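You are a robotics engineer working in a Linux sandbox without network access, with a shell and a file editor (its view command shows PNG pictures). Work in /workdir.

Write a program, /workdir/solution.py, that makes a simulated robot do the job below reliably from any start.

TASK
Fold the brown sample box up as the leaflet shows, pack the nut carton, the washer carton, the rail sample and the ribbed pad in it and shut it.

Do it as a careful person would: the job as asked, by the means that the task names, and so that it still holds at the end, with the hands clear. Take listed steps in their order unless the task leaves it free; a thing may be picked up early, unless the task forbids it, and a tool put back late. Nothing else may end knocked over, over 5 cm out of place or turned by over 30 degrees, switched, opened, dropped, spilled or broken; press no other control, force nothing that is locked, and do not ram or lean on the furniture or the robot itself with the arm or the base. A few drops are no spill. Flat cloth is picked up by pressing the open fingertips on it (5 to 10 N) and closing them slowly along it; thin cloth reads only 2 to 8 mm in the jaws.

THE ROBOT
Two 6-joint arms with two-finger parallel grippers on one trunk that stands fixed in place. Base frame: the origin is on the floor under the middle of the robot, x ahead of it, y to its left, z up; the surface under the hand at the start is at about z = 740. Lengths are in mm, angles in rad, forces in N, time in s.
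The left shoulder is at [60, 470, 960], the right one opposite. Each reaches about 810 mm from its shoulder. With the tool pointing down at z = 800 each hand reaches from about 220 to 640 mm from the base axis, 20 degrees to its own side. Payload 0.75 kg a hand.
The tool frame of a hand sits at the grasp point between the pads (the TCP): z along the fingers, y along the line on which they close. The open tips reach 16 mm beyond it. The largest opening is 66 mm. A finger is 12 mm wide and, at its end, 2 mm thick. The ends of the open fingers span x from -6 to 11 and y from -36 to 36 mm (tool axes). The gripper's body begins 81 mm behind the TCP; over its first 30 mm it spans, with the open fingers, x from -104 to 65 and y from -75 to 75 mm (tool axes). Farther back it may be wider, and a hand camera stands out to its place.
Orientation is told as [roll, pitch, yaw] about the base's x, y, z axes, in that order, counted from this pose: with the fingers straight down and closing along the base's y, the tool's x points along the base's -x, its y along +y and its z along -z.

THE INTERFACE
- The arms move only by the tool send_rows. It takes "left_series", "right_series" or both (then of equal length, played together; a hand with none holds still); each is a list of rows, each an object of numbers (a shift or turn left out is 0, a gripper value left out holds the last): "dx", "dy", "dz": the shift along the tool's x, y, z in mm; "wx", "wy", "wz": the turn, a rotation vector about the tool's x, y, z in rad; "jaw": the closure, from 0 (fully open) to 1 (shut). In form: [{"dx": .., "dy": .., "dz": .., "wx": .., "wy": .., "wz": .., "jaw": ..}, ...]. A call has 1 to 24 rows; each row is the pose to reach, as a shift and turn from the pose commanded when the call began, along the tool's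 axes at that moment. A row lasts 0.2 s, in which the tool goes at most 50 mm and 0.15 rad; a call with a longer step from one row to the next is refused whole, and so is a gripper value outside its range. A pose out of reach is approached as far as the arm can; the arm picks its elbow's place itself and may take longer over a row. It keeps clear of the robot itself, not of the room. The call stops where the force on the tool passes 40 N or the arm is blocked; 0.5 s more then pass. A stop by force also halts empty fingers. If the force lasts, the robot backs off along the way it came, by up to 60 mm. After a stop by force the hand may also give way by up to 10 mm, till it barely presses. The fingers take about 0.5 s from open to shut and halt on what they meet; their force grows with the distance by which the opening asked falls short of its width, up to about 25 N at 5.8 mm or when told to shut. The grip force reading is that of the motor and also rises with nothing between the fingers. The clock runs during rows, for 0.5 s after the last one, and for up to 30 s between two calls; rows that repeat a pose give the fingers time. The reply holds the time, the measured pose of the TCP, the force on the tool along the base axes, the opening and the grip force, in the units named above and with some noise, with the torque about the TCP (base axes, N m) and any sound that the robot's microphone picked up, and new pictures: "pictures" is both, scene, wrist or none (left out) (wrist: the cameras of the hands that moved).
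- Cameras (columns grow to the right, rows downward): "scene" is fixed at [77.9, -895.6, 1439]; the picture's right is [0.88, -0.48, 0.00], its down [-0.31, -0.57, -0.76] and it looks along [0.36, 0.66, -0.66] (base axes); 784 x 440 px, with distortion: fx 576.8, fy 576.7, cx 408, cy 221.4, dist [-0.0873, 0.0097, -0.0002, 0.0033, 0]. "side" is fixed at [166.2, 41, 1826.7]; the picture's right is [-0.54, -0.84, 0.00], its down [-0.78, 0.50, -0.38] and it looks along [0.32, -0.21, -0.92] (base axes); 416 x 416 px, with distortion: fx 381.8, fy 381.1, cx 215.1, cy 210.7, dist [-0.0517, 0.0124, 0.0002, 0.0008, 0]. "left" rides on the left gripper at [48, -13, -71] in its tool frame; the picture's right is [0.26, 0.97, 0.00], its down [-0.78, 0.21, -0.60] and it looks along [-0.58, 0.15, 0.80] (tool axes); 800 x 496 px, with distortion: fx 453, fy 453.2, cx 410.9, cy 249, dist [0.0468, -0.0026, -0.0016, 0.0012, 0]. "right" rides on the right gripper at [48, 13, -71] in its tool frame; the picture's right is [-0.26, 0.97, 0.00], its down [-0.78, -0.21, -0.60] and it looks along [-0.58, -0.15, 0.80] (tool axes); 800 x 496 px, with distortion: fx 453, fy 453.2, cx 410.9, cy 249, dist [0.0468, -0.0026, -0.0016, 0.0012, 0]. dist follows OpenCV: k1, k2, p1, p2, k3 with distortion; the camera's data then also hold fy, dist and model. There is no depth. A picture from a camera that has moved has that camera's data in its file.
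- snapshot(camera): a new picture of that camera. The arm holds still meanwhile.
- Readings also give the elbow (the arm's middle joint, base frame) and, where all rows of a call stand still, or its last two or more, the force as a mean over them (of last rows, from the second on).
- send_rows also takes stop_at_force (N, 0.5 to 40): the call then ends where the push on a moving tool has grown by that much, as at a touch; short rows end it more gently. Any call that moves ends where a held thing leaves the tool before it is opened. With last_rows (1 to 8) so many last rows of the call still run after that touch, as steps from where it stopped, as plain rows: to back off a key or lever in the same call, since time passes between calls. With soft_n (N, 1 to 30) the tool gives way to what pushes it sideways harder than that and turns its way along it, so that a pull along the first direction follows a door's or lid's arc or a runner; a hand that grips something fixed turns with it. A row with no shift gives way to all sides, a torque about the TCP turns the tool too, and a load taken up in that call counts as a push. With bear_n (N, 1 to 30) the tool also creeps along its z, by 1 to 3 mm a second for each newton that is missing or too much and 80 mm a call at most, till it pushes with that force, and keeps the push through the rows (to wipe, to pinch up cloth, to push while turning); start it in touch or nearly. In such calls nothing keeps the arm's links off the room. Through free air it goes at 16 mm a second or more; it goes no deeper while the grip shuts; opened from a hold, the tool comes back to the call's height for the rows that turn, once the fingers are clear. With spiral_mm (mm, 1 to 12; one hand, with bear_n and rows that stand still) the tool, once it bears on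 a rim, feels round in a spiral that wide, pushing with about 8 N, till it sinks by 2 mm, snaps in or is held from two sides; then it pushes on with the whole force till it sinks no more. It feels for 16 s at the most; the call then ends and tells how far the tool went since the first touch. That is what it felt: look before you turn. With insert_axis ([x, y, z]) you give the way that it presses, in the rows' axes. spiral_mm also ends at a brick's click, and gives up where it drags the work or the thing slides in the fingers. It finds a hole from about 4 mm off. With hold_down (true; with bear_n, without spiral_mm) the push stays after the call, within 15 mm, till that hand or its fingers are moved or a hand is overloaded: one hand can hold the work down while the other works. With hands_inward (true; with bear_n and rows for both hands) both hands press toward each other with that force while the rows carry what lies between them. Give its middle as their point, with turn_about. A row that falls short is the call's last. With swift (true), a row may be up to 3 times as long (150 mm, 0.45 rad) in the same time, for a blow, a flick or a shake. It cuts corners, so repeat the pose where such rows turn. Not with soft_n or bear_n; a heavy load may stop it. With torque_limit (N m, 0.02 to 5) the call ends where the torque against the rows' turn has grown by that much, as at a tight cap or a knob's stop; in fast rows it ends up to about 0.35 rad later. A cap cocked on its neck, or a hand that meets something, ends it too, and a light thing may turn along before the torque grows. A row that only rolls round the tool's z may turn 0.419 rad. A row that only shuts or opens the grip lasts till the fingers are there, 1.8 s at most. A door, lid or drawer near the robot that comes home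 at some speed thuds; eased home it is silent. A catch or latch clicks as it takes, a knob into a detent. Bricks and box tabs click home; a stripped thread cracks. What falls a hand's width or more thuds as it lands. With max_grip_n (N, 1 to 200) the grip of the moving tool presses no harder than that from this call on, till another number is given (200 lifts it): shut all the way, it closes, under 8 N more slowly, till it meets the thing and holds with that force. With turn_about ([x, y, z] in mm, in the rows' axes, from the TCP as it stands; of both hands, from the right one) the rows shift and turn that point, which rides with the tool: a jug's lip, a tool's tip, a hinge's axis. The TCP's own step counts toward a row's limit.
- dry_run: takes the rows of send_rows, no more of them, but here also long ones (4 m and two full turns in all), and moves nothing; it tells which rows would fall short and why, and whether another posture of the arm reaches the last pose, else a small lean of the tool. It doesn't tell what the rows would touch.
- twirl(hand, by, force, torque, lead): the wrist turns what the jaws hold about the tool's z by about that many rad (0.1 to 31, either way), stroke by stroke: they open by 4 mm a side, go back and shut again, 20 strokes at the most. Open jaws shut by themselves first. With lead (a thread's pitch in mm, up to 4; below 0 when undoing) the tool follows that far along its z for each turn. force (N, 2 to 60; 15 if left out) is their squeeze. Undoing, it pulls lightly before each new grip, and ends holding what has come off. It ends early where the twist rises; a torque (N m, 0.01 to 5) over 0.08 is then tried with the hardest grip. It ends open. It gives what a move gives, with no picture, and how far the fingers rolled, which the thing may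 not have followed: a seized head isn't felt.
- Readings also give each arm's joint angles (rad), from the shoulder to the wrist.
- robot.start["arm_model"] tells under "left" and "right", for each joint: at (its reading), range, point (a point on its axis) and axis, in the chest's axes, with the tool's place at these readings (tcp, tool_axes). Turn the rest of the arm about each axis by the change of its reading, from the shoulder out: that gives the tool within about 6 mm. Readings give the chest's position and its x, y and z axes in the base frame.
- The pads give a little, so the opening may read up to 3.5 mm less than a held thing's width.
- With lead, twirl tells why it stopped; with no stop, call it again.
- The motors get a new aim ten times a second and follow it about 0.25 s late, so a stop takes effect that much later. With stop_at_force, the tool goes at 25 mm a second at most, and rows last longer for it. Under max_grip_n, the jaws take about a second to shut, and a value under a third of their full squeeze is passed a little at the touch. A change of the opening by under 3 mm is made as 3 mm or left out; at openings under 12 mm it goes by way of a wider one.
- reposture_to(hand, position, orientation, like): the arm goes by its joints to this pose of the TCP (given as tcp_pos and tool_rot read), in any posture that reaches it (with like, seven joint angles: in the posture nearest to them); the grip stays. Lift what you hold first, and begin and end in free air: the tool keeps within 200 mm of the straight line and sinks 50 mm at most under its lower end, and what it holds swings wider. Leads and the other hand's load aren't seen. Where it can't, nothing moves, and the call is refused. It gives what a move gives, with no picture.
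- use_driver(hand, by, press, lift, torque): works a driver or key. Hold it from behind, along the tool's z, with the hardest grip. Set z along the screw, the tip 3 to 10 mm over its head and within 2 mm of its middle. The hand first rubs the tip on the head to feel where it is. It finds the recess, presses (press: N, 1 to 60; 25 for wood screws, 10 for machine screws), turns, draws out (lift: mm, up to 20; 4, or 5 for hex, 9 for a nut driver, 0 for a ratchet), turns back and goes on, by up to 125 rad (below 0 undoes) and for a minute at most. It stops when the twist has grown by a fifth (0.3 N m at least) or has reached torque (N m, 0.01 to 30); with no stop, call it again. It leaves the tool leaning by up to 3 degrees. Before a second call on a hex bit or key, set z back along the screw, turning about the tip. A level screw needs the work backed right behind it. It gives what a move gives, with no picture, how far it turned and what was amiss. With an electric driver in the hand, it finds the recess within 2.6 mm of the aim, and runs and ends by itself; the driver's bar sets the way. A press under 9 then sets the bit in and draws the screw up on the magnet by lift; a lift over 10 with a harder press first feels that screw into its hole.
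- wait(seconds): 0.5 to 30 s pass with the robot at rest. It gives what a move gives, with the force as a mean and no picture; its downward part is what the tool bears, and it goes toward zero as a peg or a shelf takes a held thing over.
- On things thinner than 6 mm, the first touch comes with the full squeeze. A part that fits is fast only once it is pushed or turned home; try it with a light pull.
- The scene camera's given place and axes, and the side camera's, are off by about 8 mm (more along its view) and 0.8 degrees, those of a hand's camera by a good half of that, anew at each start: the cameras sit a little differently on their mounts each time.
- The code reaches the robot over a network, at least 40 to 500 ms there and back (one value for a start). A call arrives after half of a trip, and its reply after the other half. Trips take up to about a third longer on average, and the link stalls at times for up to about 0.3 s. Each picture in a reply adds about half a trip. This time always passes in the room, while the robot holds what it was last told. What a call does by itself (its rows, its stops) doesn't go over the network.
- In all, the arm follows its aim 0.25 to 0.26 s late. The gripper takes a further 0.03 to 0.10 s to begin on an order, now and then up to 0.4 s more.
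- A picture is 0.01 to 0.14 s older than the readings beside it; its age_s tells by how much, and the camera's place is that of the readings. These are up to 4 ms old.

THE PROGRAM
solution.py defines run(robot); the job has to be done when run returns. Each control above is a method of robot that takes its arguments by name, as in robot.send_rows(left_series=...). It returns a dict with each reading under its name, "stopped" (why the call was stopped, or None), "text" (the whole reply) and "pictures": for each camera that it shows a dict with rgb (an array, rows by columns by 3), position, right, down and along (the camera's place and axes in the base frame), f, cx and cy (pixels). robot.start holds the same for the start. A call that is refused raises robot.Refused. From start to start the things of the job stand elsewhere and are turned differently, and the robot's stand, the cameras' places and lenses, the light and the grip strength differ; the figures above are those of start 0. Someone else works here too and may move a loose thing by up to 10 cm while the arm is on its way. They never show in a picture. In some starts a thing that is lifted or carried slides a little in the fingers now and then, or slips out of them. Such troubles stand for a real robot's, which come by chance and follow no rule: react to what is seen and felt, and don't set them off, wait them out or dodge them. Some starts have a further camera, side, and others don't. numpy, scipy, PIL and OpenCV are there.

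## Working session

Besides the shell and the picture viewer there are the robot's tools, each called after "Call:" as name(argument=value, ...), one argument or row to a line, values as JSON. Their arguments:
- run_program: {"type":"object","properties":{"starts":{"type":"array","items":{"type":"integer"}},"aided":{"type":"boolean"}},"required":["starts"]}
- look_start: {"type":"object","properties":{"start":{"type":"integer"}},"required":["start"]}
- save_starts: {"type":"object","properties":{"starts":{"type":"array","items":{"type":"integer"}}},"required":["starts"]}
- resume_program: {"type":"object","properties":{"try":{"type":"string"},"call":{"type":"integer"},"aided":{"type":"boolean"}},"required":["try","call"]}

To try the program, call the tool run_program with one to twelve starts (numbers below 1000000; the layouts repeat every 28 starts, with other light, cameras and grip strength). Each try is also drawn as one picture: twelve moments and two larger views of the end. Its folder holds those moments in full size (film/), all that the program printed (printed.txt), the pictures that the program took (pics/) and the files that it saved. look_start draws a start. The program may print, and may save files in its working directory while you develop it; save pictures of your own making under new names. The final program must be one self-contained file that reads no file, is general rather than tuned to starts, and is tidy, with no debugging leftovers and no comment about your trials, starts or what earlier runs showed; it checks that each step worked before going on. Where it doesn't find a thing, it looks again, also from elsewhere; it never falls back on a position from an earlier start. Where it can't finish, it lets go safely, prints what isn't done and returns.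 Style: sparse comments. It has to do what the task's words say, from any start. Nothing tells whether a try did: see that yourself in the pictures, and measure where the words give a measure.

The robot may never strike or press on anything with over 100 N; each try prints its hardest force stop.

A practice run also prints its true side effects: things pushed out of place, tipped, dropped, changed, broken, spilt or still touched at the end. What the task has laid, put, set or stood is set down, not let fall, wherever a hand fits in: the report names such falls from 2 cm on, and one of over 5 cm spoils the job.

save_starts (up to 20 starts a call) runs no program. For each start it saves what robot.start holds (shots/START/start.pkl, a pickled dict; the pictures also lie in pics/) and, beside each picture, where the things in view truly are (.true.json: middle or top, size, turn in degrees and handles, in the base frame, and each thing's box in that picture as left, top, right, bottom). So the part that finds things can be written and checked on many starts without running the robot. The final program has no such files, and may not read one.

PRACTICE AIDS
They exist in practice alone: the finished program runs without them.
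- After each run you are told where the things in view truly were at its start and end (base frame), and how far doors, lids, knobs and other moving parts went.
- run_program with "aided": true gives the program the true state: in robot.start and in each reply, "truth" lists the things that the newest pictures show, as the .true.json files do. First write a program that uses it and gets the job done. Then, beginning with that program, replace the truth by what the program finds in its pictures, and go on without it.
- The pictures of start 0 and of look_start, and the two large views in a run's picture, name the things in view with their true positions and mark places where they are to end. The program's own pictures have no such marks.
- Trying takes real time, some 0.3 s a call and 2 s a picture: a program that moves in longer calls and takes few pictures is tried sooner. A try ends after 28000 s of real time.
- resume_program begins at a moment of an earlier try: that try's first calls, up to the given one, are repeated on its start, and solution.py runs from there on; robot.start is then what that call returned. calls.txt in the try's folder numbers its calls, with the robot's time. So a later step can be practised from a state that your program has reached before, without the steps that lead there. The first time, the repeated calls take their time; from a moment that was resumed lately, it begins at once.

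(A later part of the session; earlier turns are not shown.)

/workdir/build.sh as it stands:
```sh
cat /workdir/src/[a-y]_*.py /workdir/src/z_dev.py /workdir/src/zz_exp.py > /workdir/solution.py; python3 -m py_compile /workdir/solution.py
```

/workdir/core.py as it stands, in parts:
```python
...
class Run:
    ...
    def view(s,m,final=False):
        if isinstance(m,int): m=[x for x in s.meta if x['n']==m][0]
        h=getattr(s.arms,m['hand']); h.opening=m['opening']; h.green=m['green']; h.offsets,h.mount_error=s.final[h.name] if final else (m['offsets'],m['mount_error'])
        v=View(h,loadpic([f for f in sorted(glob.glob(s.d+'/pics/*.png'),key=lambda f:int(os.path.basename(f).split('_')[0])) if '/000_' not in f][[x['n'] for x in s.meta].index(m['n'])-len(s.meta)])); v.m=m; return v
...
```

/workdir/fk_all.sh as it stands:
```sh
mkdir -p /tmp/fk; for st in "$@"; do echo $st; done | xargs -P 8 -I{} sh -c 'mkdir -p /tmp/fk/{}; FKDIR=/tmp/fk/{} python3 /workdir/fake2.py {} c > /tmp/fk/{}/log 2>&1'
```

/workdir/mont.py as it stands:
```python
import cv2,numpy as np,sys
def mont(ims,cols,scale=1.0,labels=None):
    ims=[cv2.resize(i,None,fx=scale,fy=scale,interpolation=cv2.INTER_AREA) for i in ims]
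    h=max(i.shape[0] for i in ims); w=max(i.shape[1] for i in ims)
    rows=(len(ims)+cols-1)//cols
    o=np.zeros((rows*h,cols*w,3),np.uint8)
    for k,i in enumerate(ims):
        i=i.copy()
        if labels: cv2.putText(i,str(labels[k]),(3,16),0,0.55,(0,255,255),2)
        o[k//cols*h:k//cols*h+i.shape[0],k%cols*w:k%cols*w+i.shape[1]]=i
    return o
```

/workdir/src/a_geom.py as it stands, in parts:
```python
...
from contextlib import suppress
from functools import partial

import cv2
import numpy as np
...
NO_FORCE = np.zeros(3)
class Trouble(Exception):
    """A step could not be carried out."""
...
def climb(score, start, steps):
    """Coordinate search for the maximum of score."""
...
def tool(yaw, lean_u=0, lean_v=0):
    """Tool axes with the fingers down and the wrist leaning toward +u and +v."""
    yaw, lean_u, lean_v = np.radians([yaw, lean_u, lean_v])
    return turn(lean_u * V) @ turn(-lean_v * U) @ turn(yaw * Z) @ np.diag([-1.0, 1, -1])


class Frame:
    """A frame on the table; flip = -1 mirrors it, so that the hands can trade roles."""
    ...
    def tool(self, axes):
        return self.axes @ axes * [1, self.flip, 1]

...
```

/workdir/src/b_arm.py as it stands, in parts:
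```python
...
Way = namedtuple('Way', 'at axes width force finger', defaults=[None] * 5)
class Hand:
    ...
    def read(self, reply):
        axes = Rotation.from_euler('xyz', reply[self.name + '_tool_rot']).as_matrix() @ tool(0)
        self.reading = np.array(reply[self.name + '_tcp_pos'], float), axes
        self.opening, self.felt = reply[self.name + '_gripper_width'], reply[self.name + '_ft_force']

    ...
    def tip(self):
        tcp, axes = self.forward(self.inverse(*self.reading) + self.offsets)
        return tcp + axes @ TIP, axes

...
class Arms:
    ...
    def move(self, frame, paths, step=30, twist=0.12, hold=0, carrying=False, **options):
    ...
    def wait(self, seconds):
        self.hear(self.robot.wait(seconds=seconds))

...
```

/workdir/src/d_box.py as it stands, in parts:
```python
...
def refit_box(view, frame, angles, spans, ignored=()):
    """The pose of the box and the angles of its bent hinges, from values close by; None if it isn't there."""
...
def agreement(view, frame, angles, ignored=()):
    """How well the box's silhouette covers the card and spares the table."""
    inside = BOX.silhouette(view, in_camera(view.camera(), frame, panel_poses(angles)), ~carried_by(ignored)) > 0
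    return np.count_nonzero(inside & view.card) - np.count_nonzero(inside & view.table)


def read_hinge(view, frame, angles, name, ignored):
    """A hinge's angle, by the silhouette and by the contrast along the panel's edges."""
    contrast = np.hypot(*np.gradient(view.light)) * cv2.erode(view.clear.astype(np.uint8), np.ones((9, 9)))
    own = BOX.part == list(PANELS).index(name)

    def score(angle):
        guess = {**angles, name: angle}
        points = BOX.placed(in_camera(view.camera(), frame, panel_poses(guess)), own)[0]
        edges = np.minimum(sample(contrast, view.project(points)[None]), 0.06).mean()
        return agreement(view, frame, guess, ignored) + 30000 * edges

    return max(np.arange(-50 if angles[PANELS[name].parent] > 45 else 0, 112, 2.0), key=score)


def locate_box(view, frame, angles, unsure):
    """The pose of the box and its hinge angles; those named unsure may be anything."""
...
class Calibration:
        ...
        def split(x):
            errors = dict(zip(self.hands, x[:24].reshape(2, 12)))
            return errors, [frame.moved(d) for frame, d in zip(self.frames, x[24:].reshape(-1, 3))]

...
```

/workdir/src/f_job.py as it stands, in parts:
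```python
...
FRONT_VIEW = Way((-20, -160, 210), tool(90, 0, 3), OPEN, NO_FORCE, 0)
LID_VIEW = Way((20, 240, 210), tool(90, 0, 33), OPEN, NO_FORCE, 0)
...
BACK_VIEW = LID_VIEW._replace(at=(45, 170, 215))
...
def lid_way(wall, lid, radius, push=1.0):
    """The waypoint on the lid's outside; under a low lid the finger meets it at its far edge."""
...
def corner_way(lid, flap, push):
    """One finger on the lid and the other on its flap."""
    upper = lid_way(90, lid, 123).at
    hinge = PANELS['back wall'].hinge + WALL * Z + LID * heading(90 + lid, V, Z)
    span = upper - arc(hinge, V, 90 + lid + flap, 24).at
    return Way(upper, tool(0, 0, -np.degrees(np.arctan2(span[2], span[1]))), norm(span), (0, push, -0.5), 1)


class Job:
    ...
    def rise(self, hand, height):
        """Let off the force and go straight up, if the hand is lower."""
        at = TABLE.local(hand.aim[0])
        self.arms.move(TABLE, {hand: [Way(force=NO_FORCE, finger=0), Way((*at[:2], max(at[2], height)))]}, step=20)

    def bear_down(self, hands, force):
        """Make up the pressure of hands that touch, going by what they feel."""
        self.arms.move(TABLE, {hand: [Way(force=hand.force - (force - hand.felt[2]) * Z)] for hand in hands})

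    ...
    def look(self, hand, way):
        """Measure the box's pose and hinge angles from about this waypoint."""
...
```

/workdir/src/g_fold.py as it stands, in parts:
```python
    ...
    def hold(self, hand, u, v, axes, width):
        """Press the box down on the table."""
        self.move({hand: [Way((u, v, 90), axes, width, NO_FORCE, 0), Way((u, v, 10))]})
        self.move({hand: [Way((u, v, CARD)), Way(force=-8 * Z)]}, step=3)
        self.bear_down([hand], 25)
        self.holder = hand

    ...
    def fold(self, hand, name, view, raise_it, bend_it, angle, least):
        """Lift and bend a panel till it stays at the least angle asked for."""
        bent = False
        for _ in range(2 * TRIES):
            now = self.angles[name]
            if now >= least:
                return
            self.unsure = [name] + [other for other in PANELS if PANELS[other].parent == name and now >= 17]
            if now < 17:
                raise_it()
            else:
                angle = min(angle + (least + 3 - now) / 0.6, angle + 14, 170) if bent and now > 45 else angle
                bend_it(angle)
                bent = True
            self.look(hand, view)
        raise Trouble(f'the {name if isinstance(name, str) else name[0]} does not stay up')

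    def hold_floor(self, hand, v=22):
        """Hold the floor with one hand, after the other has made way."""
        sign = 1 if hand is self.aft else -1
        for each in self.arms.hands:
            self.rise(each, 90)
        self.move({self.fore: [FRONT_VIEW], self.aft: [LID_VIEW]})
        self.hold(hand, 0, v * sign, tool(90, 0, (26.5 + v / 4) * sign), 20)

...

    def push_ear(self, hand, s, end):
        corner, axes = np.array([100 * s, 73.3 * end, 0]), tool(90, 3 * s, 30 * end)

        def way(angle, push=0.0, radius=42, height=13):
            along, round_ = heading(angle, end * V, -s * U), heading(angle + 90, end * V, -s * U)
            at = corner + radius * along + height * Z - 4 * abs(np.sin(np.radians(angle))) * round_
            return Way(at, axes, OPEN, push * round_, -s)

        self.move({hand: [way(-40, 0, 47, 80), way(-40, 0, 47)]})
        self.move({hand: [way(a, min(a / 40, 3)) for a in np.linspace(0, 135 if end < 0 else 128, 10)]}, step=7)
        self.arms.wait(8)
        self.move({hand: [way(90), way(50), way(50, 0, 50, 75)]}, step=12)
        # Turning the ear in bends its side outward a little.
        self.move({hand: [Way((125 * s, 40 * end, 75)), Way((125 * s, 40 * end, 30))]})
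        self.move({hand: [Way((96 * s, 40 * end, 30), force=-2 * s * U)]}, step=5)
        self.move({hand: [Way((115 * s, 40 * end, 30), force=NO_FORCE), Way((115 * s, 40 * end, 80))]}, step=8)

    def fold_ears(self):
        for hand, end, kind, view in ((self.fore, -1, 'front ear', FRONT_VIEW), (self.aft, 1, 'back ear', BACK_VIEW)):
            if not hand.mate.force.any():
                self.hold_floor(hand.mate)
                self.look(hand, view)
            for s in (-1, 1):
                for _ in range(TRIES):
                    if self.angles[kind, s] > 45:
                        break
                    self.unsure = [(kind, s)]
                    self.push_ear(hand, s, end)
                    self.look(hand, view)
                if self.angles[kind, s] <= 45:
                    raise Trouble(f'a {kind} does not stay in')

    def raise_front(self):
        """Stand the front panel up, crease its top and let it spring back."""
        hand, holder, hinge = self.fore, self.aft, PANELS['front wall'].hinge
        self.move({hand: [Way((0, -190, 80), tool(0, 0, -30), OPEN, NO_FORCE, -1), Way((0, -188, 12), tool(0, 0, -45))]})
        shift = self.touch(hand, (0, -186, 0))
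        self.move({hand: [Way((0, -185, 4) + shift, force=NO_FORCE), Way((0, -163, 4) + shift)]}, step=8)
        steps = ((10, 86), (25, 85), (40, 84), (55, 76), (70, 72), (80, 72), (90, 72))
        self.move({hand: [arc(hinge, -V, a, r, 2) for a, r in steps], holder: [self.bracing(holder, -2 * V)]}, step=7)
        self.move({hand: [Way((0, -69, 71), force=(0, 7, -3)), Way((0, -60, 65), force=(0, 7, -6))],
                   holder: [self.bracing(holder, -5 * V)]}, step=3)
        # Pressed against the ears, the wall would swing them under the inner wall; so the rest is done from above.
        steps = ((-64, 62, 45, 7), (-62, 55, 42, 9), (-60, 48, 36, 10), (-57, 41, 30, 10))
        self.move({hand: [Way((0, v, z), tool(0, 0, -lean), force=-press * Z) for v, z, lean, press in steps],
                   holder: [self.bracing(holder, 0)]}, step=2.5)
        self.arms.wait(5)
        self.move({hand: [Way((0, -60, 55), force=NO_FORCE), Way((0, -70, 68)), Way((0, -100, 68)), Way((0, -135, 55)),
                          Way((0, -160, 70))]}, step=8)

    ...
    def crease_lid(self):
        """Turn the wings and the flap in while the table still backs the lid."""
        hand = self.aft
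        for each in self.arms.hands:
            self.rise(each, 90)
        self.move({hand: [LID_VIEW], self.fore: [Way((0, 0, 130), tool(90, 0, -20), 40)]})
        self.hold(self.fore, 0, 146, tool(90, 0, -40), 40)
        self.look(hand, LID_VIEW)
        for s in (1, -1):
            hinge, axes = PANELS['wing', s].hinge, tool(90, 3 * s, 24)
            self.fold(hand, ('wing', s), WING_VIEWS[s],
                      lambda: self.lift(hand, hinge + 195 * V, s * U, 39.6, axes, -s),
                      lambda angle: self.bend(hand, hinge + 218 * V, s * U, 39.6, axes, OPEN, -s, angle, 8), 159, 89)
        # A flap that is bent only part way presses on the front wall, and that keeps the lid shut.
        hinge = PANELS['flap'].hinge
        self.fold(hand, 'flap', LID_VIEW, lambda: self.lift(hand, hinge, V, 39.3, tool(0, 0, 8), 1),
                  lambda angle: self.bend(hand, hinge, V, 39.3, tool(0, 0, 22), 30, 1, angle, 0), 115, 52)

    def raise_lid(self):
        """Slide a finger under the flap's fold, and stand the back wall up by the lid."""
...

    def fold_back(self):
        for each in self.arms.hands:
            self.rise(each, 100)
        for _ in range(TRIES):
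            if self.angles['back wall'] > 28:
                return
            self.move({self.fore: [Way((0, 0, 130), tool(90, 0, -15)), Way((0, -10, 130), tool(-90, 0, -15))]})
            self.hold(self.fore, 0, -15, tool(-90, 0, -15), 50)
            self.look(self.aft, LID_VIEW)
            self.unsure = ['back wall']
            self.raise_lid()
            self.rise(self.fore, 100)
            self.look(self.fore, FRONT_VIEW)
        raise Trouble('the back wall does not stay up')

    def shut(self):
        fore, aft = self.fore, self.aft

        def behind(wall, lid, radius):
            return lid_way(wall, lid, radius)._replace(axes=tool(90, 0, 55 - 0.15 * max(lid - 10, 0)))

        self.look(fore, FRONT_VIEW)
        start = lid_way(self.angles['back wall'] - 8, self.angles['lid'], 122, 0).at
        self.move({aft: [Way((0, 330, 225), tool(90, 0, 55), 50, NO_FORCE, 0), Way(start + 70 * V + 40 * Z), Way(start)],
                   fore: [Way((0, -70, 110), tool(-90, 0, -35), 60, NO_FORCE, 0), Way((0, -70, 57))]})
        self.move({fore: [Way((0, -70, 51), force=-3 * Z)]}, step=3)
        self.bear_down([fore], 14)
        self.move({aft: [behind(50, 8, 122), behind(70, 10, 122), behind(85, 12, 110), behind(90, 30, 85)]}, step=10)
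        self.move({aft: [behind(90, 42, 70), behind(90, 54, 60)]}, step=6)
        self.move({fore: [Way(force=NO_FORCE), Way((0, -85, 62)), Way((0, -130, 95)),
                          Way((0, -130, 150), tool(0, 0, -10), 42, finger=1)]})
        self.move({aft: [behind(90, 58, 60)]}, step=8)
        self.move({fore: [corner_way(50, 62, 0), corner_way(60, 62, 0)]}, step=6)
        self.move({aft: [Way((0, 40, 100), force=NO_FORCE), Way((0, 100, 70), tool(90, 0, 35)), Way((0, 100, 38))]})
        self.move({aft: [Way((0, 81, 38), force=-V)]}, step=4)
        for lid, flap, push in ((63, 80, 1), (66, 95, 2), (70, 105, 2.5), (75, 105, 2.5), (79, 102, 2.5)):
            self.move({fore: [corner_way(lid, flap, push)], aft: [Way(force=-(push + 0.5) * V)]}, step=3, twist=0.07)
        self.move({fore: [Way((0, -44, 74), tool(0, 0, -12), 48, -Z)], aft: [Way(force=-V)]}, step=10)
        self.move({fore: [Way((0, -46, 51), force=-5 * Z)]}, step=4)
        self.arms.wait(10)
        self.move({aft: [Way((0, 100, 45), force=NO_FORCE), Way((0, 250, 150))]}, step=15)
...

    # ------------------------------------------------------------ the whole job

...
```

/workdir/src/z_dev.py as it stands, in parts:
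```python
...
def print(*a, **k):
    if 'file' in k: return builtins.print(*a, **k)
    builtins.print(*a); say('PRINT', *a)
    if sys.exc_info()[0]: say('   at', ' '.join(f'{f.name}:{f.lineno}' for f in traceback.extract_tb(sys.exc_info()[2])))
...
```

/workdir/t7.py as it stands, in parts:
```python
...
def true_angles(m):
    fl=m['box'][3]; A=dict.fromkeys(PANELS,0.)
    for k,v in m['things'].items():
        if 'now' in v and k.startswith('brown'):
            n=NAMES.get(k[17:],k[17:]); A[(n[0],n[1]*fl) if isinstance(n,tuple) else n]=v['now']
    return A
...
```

```bash
cd /workdir; cat > t16.py <<'E'
from core import *
from t7 import true_angles
for a in sys.argv[1:]:
    r,n=a.split(':'); R=Run(r); v=R.view(int(n)); T=true_angles(v.m); fr=Frame(*v.m['box']); A=dict(v.m['angles']); A['back wall']=A['lid']=0.
    o=[]
    for un in (['back wall','lid'],['lid','back wall'],['back wall'],['lid']):
        st=locate_box(v,fr,A,un); o.append(st and (round(st[1]['back wall']),round(st[1]['lid']),agreement(v,*st)))
    print(a,o,'true',T['back wall'],T['lid'])
E
python3 t16.py 055:303 055:323 055:310 049:253 049:273; python3 t7.py 049:253 055:323
```

```text
055:303 [(45, -35, np.int64(82036)), (0, 45, np.int64(82781)), (22, 0, np.int64(82559)), (0, 38, np.int64(82763))] true 1.9 36.0
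055:323 [(47, -39, np.int64(74421)), (18, 16, np.int64(75027)), (29, 0, np.int64(74938)), (0, 47, np.int64(74875))] true 2.1 39.7
055:310 [(0, 38, np.int64(70493)), (0, 38, np.int64(70491)), (30, 0, np.int64(64899)), (0, 38, np.int64(70493))] true 1.9 36.0
049:253 [(44, -10, np.int64(89627)), (17, 41, np.int64(89390)), (40, 0, np.int64(89678)), (0, 63, np.int64(89328))] true 35.7 1.0
049:273 [(44, 0, np.int64(158227)), None, (44, 0, np.int64(158227)), (0, 68, np.int64(157224))] true 35.4 0.7
```

View /workdir/v/m.png

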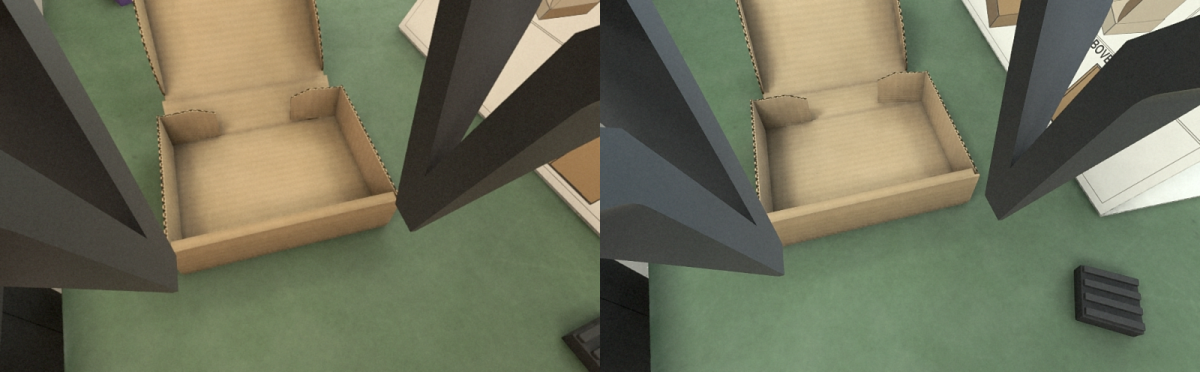

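```bash
cd /workdir; rm -rf src_bak3; cp -r src src_bak3; python3 - <<'E'
p='/workdir/src/g_fold.py'; s=open(p).read()
def rep(a,b):
    global s
    assert s.count(a)==1,a
    s=s.replace(a,b)
rep("""            if now < 17:
                raise_it()""","""            if raise_it and now < 17:
                raise_it()""")
rep("""    def push_ear(self, hand, s, end):
""","""    def push_ear(self, hand, s, end, past):
""")
rep("np.linspace(0, 135 if end < 0 else 128, 10)","np.linspace(0, past, 10)")
a=s.index("    def fold_ears(self):"); b=s.index("    def raise_front(self):")
s=s[:a]+'''    def fold_ears(self):
        """A back ear that sticks out over the back wall would jam it."""
        for hand, end, kind, view in ((self.fore, -1, 'front ear', FRONT_VIEW), (self.aft, 1, 'back ear', BACK_VIEW)):
            if not hand.mate.force.any():
                self.hold_floor(hand.mate)
                self.look(hand, view)
            for s in (-1, 1):
                past, least = (135, 77) if end < 0 else (136 + 7 * s, 83)
                self.fold(hand, (kind, s), view, None, partial(self.push_ear, hand, s, end), past, least)

'''+s[b:]
rep("self.hold(self.fore, 0, 146, tool(90, 0, -40), 40)","self.hold(self.fore, 0, 146, tool(90, 0, -40), 58)")
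rep("hinge + 195 * V","hinge + 188 * V")
a=s.index("    def fold_back(self):"); b=s.index("    # ------------------------------------------------------------ the whole job")
s=s[:a]+'''    def fold_back(self):
        for each in self.arms.hands:
            self.rise(each, 100)
        self.move({self.fore: [Way((0, 0, 130), tool(90, 0, -15)), Way((0, -10, 130), tool(-90, 0, -15))]})
        self.hold(self.fore, 0, -15, tool(-90, 0, -15), 50)
        self.look(self.aft, LID_VIEW)
        if self.angles['back wall'] < 26:
            self.unsure = ['back wall', 'lid']
            self.raise_lid()
            self.look(self.aft, LID_VIEW)
        self.rise(self.fore, 100)
        self.look(self.fore, FRONT_VIEW)
        if self.angles['back wall'] < 26:
            raise Trouble('the back wall does not stay up')

    def tuck_lid(self):
        """Swing the lid over from behind, and guide its flap in behind the front wall."""
        fore, aft = self.fore, self.aft

        def behind(wall, lid, radius):
            return lid_way(wall, lid, radius)._replace(axes=tool(90, 0, 55 - 0.15 * max(lid - 10, 0)))

        start = lid_way(self.angles['back wall'] - 8, self.angles['lid'], 122, 0).at
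        self.move({aft: [Way((0, 330, 225), tool(90, 0, 55), 50, NO_FORCE, 0), Way(start + 70 * V + 40 * Z), Way(start)],
                   fore: [Way((0, -70, 110), tool(-90, 0, -35), 60, NO_FORCE, 0), Way((0, -70, 57))]})
        self.move({fore: [Way((0, -70, 51), force=-3 * Z)]}, step=3)
        self.bear_down([fore], 14)
        self.move({aft: [behind(50, 8, 122), behind(70, 10, 122), behind(85, 12, 110), behind(90, 30, 85)]}, step=10)
        self.move({aft: [behind(90, 42, 70), behind(90, 54, 60)]}, step=6)
        self.move({fore: [Way(force=NO_FORCE), Way((0, -85, 62)), Way((0, -130, 95)),
                          Way((0, -130, 150), tool(0, 0, -10), 42, finger=1)]})
        self.move({aft: [behind(90, 58, 60)]}, step=8)
        self.move({fore: [corner_way(50, 62, 0), corner_way(60, 62, 0)]}, step=6)
        self.move({aft: [Way((0, 40, 100), force=NO_FORCE), Way((0, 100, 70), tool(90, 0, 35)), Way((0, 100, 38))]})
        self.move({aft: [Way((0, 81, 38), force=-V)]}, step=4)
        for lid, flap, push in ((63, 80, 1), (66, 95, 2), (70, 105, 2.5), (75, 105, 2.5), (79, 102, 2.5)):
            self.move({fore: [corner_way(lid, flap, push)], aft: [Way(force=-(push + 0.5) * V)]}, step=3, twist=0.07)
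        self.move({fore: [Way((0, -44, 74), tool(0, 0, -12), 48, -Z)], aft: [Way(force=-V)]}, step=10)

    def shut(self):
        fore, aft = self.fore, self.aft
        self.look(fore, FRONT_VIEW)
        if self.angles['lid'] < 72:
            self.unsure = ['back wall', 'lid']
            self.tuck_lid()
        else:
            self.move({fore: [Way((0, -44, 125), tool(0, 0, -12), 48, NO_FORCE, 1), Way((0, -44, 90))]})
        self.move({fore: [Way((0, -46, 51), force=-5 * Z)]}, step=4)
        self.arms.wait(10)
        if aft.force.any():
            self.move({aft: [Way((0, 100, 45), force=NO_FORCE), Way((0, 250, 150))]}, step=15)
        self.rise(fore, 110)
        self.unsure = ['back wall', 'lid']
        self.look(fore, FRONT_VIEW)
        if self.angles['back wall'] + self.angles['lid'] < 173:
            raise Trouble('the lid does not stay shut')

'''+s[b:]
open(p,'w').write(s)
E
grep -n "LOOK" runs/049_start3/out.txt | tail -2; grep -n "LOOK\|look" runs/04[12]_start24/out.txt | tail -5 | cut -c1-150; ls -la --time-style=full-iso runs/051_start11/calls.txt runs/050_start3/calls.txt runs/049_start3/calls.txt runs/048_start3/calls.txt runs/047_start3/calls.txt runs/046_start3/calls.txt
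```

```text
120:LOOK 324 [409.2 -47.4] -7.2 
157:LOOK 348 [409.1 -51.4] -7.4 lid=92/93? back ear1=83/90
-rw-r--r-- 1 agent agent 3232 1970-01-01 00:00:00.000000000 +0000 runs/046_start3/calls.txt
-rw-r--r-- 1 agent agent 5089 1970-01-01 00:00:00.000000000 +0000 runs/047_start3/calls.txt
-rw-r--r-- 1 agent agent 8886 1970-01-01 00:00:00.000000000 +0000 runs/048_start3/calls.txt
-rw-r--r-- 1 agent agent 7357 1970-01-01 00:00:00.000000000 +0000 runs/049_start3/calls.txt
-rw-r--r-- 1 agent agent 2474 1970-01-01 00:00:00.000000000 +0000 runs/050_start3/calls.txt
-rw-r--r-- 1 agent agent 6785 1970-01-01 00:00:00.000000000 +0000 runs/051_start11/calls.txt
```

```bash
cd /workdir; cat > t16.py <<'E'
from core import *
from t7 import true_angles
import itertools,time
def joint(view,frame,angles,a,b):
    sc=lambda x: agreement(view,frame,{**angles,a:x[0],b:x[1]})
    G=list(itertools.product(range(0,91,10),range(0,91,10)))
    return climb(sc,max(G,key=sc),[4,4]),sc
for a in sys.argv[1:]:
    r,n=a.split(':'); R=Run(r); v=R.view(int(n)); T=true_angles(v.m); fr=Frame(*v.m['box']); A=dict(v.m['angles'])
    t=time.time(); st=refit_box(v,fr,A,(24,12,6,4),['back wall']); fr2,A2=st or (fr,A)
    x,sc=joint(v,fr2,A2,'back wall','lid')
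    st2=refit_box(v,fr2,{**A2,'back wall':x[0],'lid':x[1]},(24,12,6,4))
    s3=locate_box(v,fr,A,['back wall','lid'])
    print(a,bool(st),x.round(),st2 and (round(st2[1]['back wall']),round(st2[1]['lid'])),'true',T['back wall'],T['lid'],sc(x),sc([T['back wall'],T['lid']]),'seq',s3 and (round(s3[1]['back wall']),round(s3[1]['lid'])))
E
python3 t16.py 049:348 049:324; python3 - <<'E'
import pickle
for r in ('039','040','041','042'):
    try: print(r,[(m['n'],m['hand'],m['by']) for m in pickle.load(open(f'/workdir/runs/{r}_start24/log.pkl','rb'))['views']][-4:])
    except Exception as e: print(r,e)
E
```

```text
049:348 True [89. 86.] (89, 87) true 88.8 93.3 54343 54311 seq (89, 92)
049:324 True [32. 14.] (32, 13) true 35.1 0.6 76572 76342 seq (46, -15)
039 list indices must be integers or slices, not str
040 list indices must be integers or slices, not str
041 list indices must be integers or slices, not str
042 list indices must be integers or slices, not str
```

```bash
cd /workdir; sed -i "s/start = lid_way(self.angles\['back wall'\] - 8, self.angles\['lid'\], 122, 0).at/start = lid_way(25, 0, 122, 0).at/" src/g_fold.py; cat fakephys.py fake2.py fk_sum.py | cut -c1-260
```

```text
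def after(name,fn):
    if not hasattr(Job,name): return
    old=getattr(Job,name)
    def wrapper(j,*a,**k): r=old(j,*a,**k); fn(j,*a,**k); return r
    setattr(Job,name,wrapper)
after('drag',lambda j:setattr(fk,'box',j.box))
def name_of(hinge,out):
    if abs(out[0]): return ('wing' if hinge[1]>100 else 'side',int(out[0]))
    return 'flap' if out[1]>0 else 'inner wall'
after('lift',lambda j,h,hinge,out,*a:fk.ang.update({name_of(hinge,out):28 if out[1]>=0 else 15}))
after('bend',lambda j,h,hinge,out,*a:fk.ang.update({name_of(hinge,out):91 if out[0] else 62}))
after('push_ear',lambda j,h,s,e:fk.ang.update({('front ear' if e<0 else 'back ear',s):72}))
after('raise_front',lambda j:fk.ang.update({'front wall':90,'wall top':80,'inner wall':99,('front ear',1):90,('front ear',-1):90}))
_lw=G['lid_way']
def lid_way(a,c,*r):
    if (a,c)==(60,0): fk.ang.update({'back wall':45,'lid':4})
    if c==58: fk.ang.update({'back wall':88,'lid':92,'flap':88})
    return _lw(a,c,*r)
G['lid_way']=lid_way
import sys,os,pickle,numpy as np,cv2,col
from geo0 import truth
from fitout import boxpose
WD=os.environ.get('FKDIR','/workdir'); os.chdir(WD); G={'__name__':'x'}; exec(compile(open('/workdir/solution.py').read(),'solution.py','exec'),G); os.chdir('/workdir'); globals().update({k:v for k,v in G.items() if k[0]!='_' and k!='print'})
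SIZES={'nut carton':((62,42,19),(110,70,160)),'washer carton':((62,42,19),(220,190,40)),'rail sample':((80,20,20),(190,195,195)),'ribbed pad':((45,45,18),(25,25,27))}
LEAF=col.Hull('leaflet',col.bx((-210,210),(-97,97),(0,265)),15)
INV={v:k for k,v in NAMES.items()}
class Fake:
    class Refused(Exception): pass
    def __init__(s,st):
        s.start=pickle.load(open(f'shots/{st}/start.pkl','rb')); s.H={n:Hand(n,s.start) for n in ('left','right')}; s.r=dict(s.start,pictures={},text='',stopped=None); s.t=0
        x,y,a=boxpose(st); s.box=Frame(x,y,wrap(a,np.pi),1 if np.cos(a)>0 else -1); s.ang={}; t=truth(st)
        s.items={n:Frame(*t[n]['centre'][:2],np.radians(t[n]['yaw'])) for n in SIZES}; s.held={}; s.res={}; s.z={n:0 for n in SIZES}
        s.shapes={n:Shape([prism(rectangle(-a/2,a/2,-b/2,b/2),c)]) for n,((a,b,c),_) in SIZES.items()}
        s.leaf=t.get('leaflet')
    def send_rows(s,**k):
        r=dict(s.r); tracks={}
        for n,h in s.H.items():
            if n+'_series' not in k: continue
            a=np.array([[0]*7]+[[w[x] for x in ROW_KEYS] for w in k[n+'_series']],float); Q=Rotation.from_rotvec(a[:,3:6]); p,R=h.sent
            assert len(a)<=25 and norm(np.diff(a[:,:3],axis=0),axis=1).max()<=50 and (Q[:-1].inv()*Q[1:]).magnitude().max()<=.15 and 0<=a[:,6].min() and a[:,6].max()<=1
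            qs=np.array([h.inverse(p+R@x[:3],R@turn(x[3:6])) for x in a]); jump=abs(np.diff(qs,axis=0)).max()
            if jump>.4 or qs[:,4].min()<.36: print('   wrist',n,G['caller'](),jump.round(2),qs[:,4].min().round(2))
            p,R=h.sent=p+R@a[-1,:3],R@turn(a[-1,3:6]); tip,ax=s.job_hand(n).aim if s.final else (p+R@TIP,R)
            w=66*(1-a[-1,6])
            for m,f in s.items.items():
                if norm(f.origin[:2]-tip[:2])<15 and tip[2]<760+s.z[m] and w<SIZES[m][0][1] and n not in s.held: s.held[n]=(m,ax.T@(f.origin+s.z[m]*Z-tip),ax.T@f.axes)
            if n in s.held:
                m,d,A=s.held[n]; o=tip+ax@d; A=ax@A; s.items[m]=Frame(o[0],o[1],np.arctan2(A[1,0],A[0,0])); s.z[m]=max(o[2]-740,0)
                if w>SIZES[m][0][1]: del s.held[n]
                else: w=SIZES[m][0][1]-1
            q=h.inverse(p,R)+s.job_hand(n).lag(p-200*R[:,2]); p,R=h.forward(q)
            r[n+'_tcp_pos']=p; r[n+'_tool_rot']=Rotation.from_matrix(R@tool(0)).as_euler('xyz'); r[n+'_gripper_width']=w; h.read(r)
        s.t+=.2*len(a)+.5; r['time_s']=round(s.t,1); s.r=r; return r
    final=False
    def job_hand(s,n): return getattr(s.job.arms,n)
    def wait(s,seconds): s.t+=seconds; return s.r
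    def snapshot(s,camera):
        h=s.H[camera]; pic=dict(s.start['pictures'][camera]); c,a=h.camera(h.inverse(*h.reading),np.zeros(6),np.zeros(6)); pic.update(position=c,right=a[:,0],down=a[:,1],along=a[:,2])
        v=View.__new__(View); v.lens=pic; v.size=(496,800); v.hand=h; v.opening=h.opening; im=np.zeros((496,800,3),np.uint8)+np.uint8([88,110,87])
        P=in_camera((c,a),s.box,panel_poses(s.ang)); pts=BOX.placed(P)[0]; px=v.project(pts); W=panel_poses(s.ang)
        for k in sorted(range(len(PANELS)),key=lambda k:-(norm(pts[BOX.part==k].mean(0))+1000*(k==0))):
            m=np.zeros(v.size,np.uint8); sel=(BOX.part==k)&(pts[:,2]>10)
            if sel.any(): fill_hull(m,px[sel]); im[m>0]=np.array((185,160,125))*(0.75+0.25*abs(W[0][k][2,2])+0.1*abs(W[0][k][0,2]))
        for n,f in s.items.items(): im[s.shapes[n].silhouette(v,in_camera((c,a),f,(np.eye(3)[None],s.z[n]*Z[None])))>0]=SIZES[n][1]
        im[FINGERS.silhouette(v,v.fingers(np.zeros(6)))>0]=(35,36,39); pic['rgb']=im; cv2.imwrite(WD+'/last.png',im[...,::-1])
        return dict(pictures={camera:pic},text='',stopped=None,truth=[dict(name=n,centre=[round(float(x),1) for x in (*f.origin[:2],s.z[n])],yaw=round(float(np.degrees(f.pose[2])))) for n,f in s.items.items()])
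def check(fk,arms,rows):
    B=col.box(fk.box.origin,fk.box.axes*[1,1,1],{INV.get(k,k):v for k,v in fk.ang.items()}); res={}
    def put(d,pre,lim):
        for k,v in d.items():
            k=pre+(k if isinstance(k,str) else '/'.join(k))
            if v<lim: res[k]=min(v,res.get(k,99))
    n=max([len(r) for r in rows.values()])
    for i in sorted(set(list(range(0,n,2))+[n-1])):
        H={}
        for h in arms.hands:
            p,R,w=rows[h][min(i,len(rows[h])-1)] if h in rows else (*h.aim,h.width); q=h.joints(p,R); H[h]=col.hand(h.name,p-R@TIP,R,w,h.links(q)[0][2])
            if h in rows and i<len(rows[h]):
                t=h.name[0]+':'; put(col.dist(H[h],[(col.PLAT,np.zeros(3),np.eye(3))]),t,15); put(col.low(H[h][2:]),t+'low ',15); put(col.dist(H[h][2:],B),t,8)
                if fk.leaf: put(col.dist(H[h],[(LEAF,np.array([*fk.leaf['centre'][:2],740.]),turn(np.radians(fk.leaf['yaw'])*Z))]),t,25)
                if p[2]>740+60: put(col.dist(H[h][:2],B[1:]),t,6)
        put(col.dist(*H.values()),'LR:',14)
    if res: print(G['caller'](),' '.join(f'{k}={v:.0f}' for k,v in sorted(res.items(),key=lambda x:x[1])[:5]))
if __name__=='__main__':
    fk=Fake(int(sys.argv[1])); rows={}; joints=Hand.joints; plan=Hand.plan; mv=Arms.move; init=Job.__init__
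    def plan2(h,*a):
        log=[]; links=h.links; old=Hand.lean_in
        def spy(s,p,R): R=old(s,p,R); log.append((p,R)); return R
        Hand.lean_in=spy
        try: out=plan(h,*a)
        finally: Hand.lean_in=old
        rows[h]=[(*h.forward(h.inverse(p,R)),66*(1-j)) for p,R,j in out]; k=[]
        for p,R,w in rows[h]:
            j=min(range(len(log)),key=lambda j:norm(log[j][0]-p-R@TIP)+50*norm(log[j][1]-R)); k.append((*log[j],w))
        rows[h]=k; return out
    def mv2(arms,*a,**k):
        rows.clear(); mv(arms,*a,**k)
        if len(sys.argv)>2: check(fk,arms,rows)
    def init2(j,r): init(j,r); fk.job=j
    if len(sys.argv)>2: Hand.plan=plan2
    Arms.move=mv2; Job.__init__=init2
    exec(open('fakephys.py').read())
    G['run'](fk); G['LOG'].close(); o=open(WD+'/out.txt').read(); print(o[o.index('Traceback'):] if 'Traceback' in o else '\n'.join(l for l in o.split('\n') if l[:1] not in '# '), 'time',fk.t)
import sys,re
common=r'^(lift|bend|roll_front|raise_lid|shut|look|push_ear|LOOK|SEE|STEP|CAL|\{|PRINT done)|wrist \w+ push_ear|^set_down:\d+ .:stalk/lid=\d$'
for st in sys.argv[1:]:
    L=open(f'/tmp/fk/{st}/log').read().split('\n'); seen={}
    for l in L:
        if l.strip() and not re.search(common,l): seen.setdefault(re.sub(r'=-?\d+|[\d.]+ [\d.]+$','',l),l)
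    o=open(f'/tmp/fk/{st}/out.txt').read()
    print('==',st,'grips',len(re.findall(r' grip:',o))//3,'drags',len(re.findall(r' drag:',o))//4,' | '.join(list(seen.values())[-7:])[:420])
```

```bash
cd /workdir; cat > fakephys.py <<'E'
def after(name,fn):
    if not hasattr(Job,name): return
    old=getattr(Job,name)
    def wrapper(j,*a,**k): r=old(j,*a,**k); fn(j,*a,**k); return r
    setattr(Job,name,wrapper)
after('drag',lambda j:setattr(fk,'box',j.box))
def name_of(hinge,out):
    if abs(out[0]): return ('wing' if hinge[1]>100 else 'side',int(out[0]))
    return 'flap' if out[1]>0 else 'wall top'
after('lift',lambda j,h,hinge,out,*a:fk.ang.update({name_of(hinge,out):28 if out[1]>=0 else 14}))
after('bend',lambda j,h,hinge,out,*a:fk.ang.update({name_of(hinge,out):93 if out[0] else 57}))
after('push_ear',lambda j,h,s,e,a:fk.ang.update({('front ear' if e<0 else 'back ear',s):88}))
after('raise_front',lambda j:fk.ang.update({'front wall':48,'wall top':64,'inner wall':7}))
def latched(j): j.arms.clicks+=2; fk.ang.update({'front wall':90,'wall top':80,'inner wall':99,('front ear',1):90,('front ear',-1):90})
after('latch_front',latched)
after('raise_lid',lambda j:fk.ang.update({'back wall':36,'lid':1}))
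after('tuck_lid',lambda j:fk.ang.update({'back wall':88,'lid':92,'flap':88}))
E
python3 - <<'E'
p='/workdir/fake2.py'; s=open(p).read()
s=s.replace("r[n+'_gripper_width']=w; h.read(r)","r[n+'_gripper_width']=w; r[n+'_ft_force']=np.array([0,0,12.]) if tip[2]<748 else 14*Z; h.read(r)")
open(p,'w').write(s)
E
sed -i "s/^common=r'^(lift|bend|roll_front|raise_lid|shut|/common=r'^(lift|bend|touch|roll_front|latch_front|raise_front|raise_lid|shut|tuck_lid|/" fk_sum.py
sh build.sh; nproc; time sh fk_all.sh 3 6 11 19 20 21 24 26; python3 fk_sum.py 3 6 11 19 20 21 24 26
```

```text
2
== 3 grips 0 drags 1 hold:1254 r:rail/left back ear=7 r:rail/right back ear=8 | bear_down:881 r:rail/left back ear=7 r:rail/right back ear=8 | rise:877 r:rail/left back ear=7 r:rail/right back ear=8 | fold the back wall up: the back wall does not stay up | Not done fold the back wall up | PRINT fold the back wall up: the back wall does not stay up | PRINT Not done fold the back wall up time 784.8000000000013
== 6 grips 1 drags 1 hold:1254 l:rail/left back ear=8 l:rail/right back ear=8 | bear_down:881 l:rail/left back ear=8 l:rail/right back ear=8 | rise:877 l:rail/left back ear=8 l:rail/right back ear=8 | fold the back wall up: the back wall does not stay up | Not done fold the back wall up | PRINT fold the back wall up: the back wall does not stay up | PRINT Not done fold the back wall up time 815.9000000000011
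== 11 grips 4 drags 1 hold:1254 r:rail/left back ear=7 r:rail/right back ear=8 | bear_down:881 r:rail/left back ear=7 r:rail/right back ear=8 | rise:877 r:rail/left back ear=7 r:rail/right back ear=8 | fold the back wall up: the back wall does not stay up | Not done fold the back wall up | PRINT fold the back wall up: the back wall does not stay up | PRINT Not done fold the back wall up time 907.8000000000013
== 19 grips 2 drags 1 hold:1254 l:rail/right back ear=8 l:rail/left back ear=8 | bear_down:881 l:rail/right back ear=8 l:rail/left back ear=8 | rise:877 l:rail/right back ear=8 l:rail/left back ear=8 | fold the back wall up: the back wall does not stay up | Not done fold the back wall up | PRINT fold the back wall up: the back wall does not stay up | PRINT Not done fold the back wall up time 849.1000000000013
== 20 grips 2 drags 1 hold:1254 r:rail/left back ear=8 r:rail/right back ear=8 | bear_down:881 r:rail/left back ear=8 r:rail/right back ear=8 | rise:877 r:rail/left back ear=8 r:rail/right back ear=8 | fold the back wall up: the back wall does not stay up | Not done fold the back wall up | PRINT fold the back wall up: the back wall does not stay up | PRINT Not done fold the back wall up time 845.0000000000014
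== 21 grips 1 drags 1 hold:1254 r:rail/left back ear=7 r:rail/right back ear=8 | bear_down:881 r:rail/left back ear=7 r:rail/right back ear=8 | rise:877 r:rail/left back ear=7 r:rail/right back ear=8 | fold the back wall up: the back wall does not stay up | Not done fold the back wall up | PRINT fold the back wall up: the back wall does not stay up | PRINT Not done fold the back wall up time 816.2000000000012
== 24 grips 3 drags 0 hold:1254 r:rail/left back ear=8 r:rail/right back ear=8 | bear_down:881 r:rail/left back ear=8 r:rail/right back ear=8 | rise:877 r:rail/left back ear=8 r:rail/right back ear=8 | fold the back wall up: the back wall does not stay up | Not done fold the back wall up | PRINT fold the back wall up: the back wall does not stay up | PRINT Not done fold the back wall up time 862.5000000000013
== 26 grips 1 drags 1 hold:1254 r:rail/left back ear=8 r:rail/right back ear=8 | bear_down:881 r:rail/left back ear=8 r:rail/right back ear=8 | rise:877 r:rail/left back ear=8 r:rail/right back ear=8 | fold the back wall up: the back wall does not stay up | Not done fold the back wall up | PRINT fold the back wall up: the back wall does not stay up | PRINT Not done fold the back wall up time 815.0000000000013
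real	1m54.424s
user	3m44.115s
sys	0m1.586s
```

```bash
cd /workdir; grep "LOOK" /tmp/fk/3/out.txt | tail -8 | cut -c1-200; python3 - <<'E'
import cv2
a=cv2.imread('/tmp/fk/3/last.png'); cv2.imwrite('/workdir/v/m.png',a)
E
```

```text
LOOK 283 [403.7 -33.9] -8.0 back wall=0/0? lid=50/0?
LOOK 287 [400.4 -46.1] -8.0 
LOOK 301 [403.8 -33. ] -8.0 
LOOK 312 [403.3 -25.9] -8.0 back wall=0/0? lid=53/0?
LOOK 316 [400.2 -46. ] -8.0 
LOOK 330 [404.2 -31.8] -8.0 
LOOK 341 [403.6 -26.3] -8.0 back wall=0/0? lid=53/0?
LOOK 345 [400.1 -45.9] -8.0 
```

```bash
cd /workdir; python3 - <<'E'
p='/workdir/src/d_box.py'; s=open(p).read()
a='''def read_hinge(view, frame, angles, name, ignored):
    """A hinge's angle, by the silhouette and by the contrast along the panel's edges."""
'''
b='''def read_back_wall(view, frame, angles):
    """Little of the back wall's own outline shows, so its angle is sought together with the lid's."""
    def score(pair):
        return agreement(view, frame, {**angles, 'back wall': pair[0], 'lid': pair[1]})

    return climb(score, max(product(range(0, 91, 10), repeat=2), key=score), [4, 4])[0]


'''
assert a in s
s=s.replace(a,b+a+'''    if name == 'back wall':
        return read_back_wall(view, frame, angles)
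''')
open(p,'w').write(s)
p='/workdir/src/a_geom.py'; s=open(p).read()
s=s.replace("from functools import partial\n","from functools import partial\nfrom itertools import product\n")
open(p,'w').write(s)
E
python3 t16.py 049:348 049:324 055:310 055:303; sh build.sh; time sh fk_all.sh 3 6; python3 fk_sum.py 3 6; grep "LOOK" /tmp/fk/3/out.txt | tail -9 | cut -c1-200
```

```text
049:348 True [89. 86.] (89, 87) true 88.8 93.3 54343 54311 seq (89, 92)
049:324 True [32. 14.] (32, 13) true 35.1 0.6 76572 76342 seq (33, 11)
055:310 False [ 0. 39.] (0, 38) true 1.9 36.0 70470 70039 seq (0, 38)
055:303 True [ 3. 36.] (2, 36) true 1.9 36.0 82415 82406 seq (3, 32)
== 3 grips 4 drags 1 rise:888 r:finger-/inner wall=-1 LR:stalk/rail=13 | hold:1265 r:rail/left back ear=7 r:rail/right back ear=8 | bear_down:892 r:rail/left back ear=7 r:rail/right back ear=8 | rise:888 r:rail/left back ear=7 r:rail/right back ear=8 | done 801.5
== 6 grips 5 drags 1 rise:888 l:finger+/inner wall=-1 LR:rail/stalk=13 | hold:1265 l:rail/left back ear=8 l:rail/right back ear=8 | bear_down:892 l:rail/left back ear=8 l:rail/right back ear=8 | rise:888 l:rail/left back ear=8 l:rail/right back ear=8 | done 832.9
LOOK 243 [400.6 -45.2] -8.0 
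LOOK 254 [401.4 -46.4] -7.8 back wall=33/0? lid=4/0?
LOOK 258 [400.1 -46.3] -8.0 
LOOK 278 [400.7 -45.2] -8.0 
LOOK 298 [399.8 -46.6] -8.1 
LOOK 315 [400.3 -45.7] -8.1 
LOOK 332 [400.2 -46.1] -7.9 
LOOK 334 [400.2 -46.2] -8.0 
LOOK 359 [399.5 -46.5] -8.0 back wall=87/0? lid=90/0?
real	0m23.087s
user	0m44.739s
sys	0m0.322s
```

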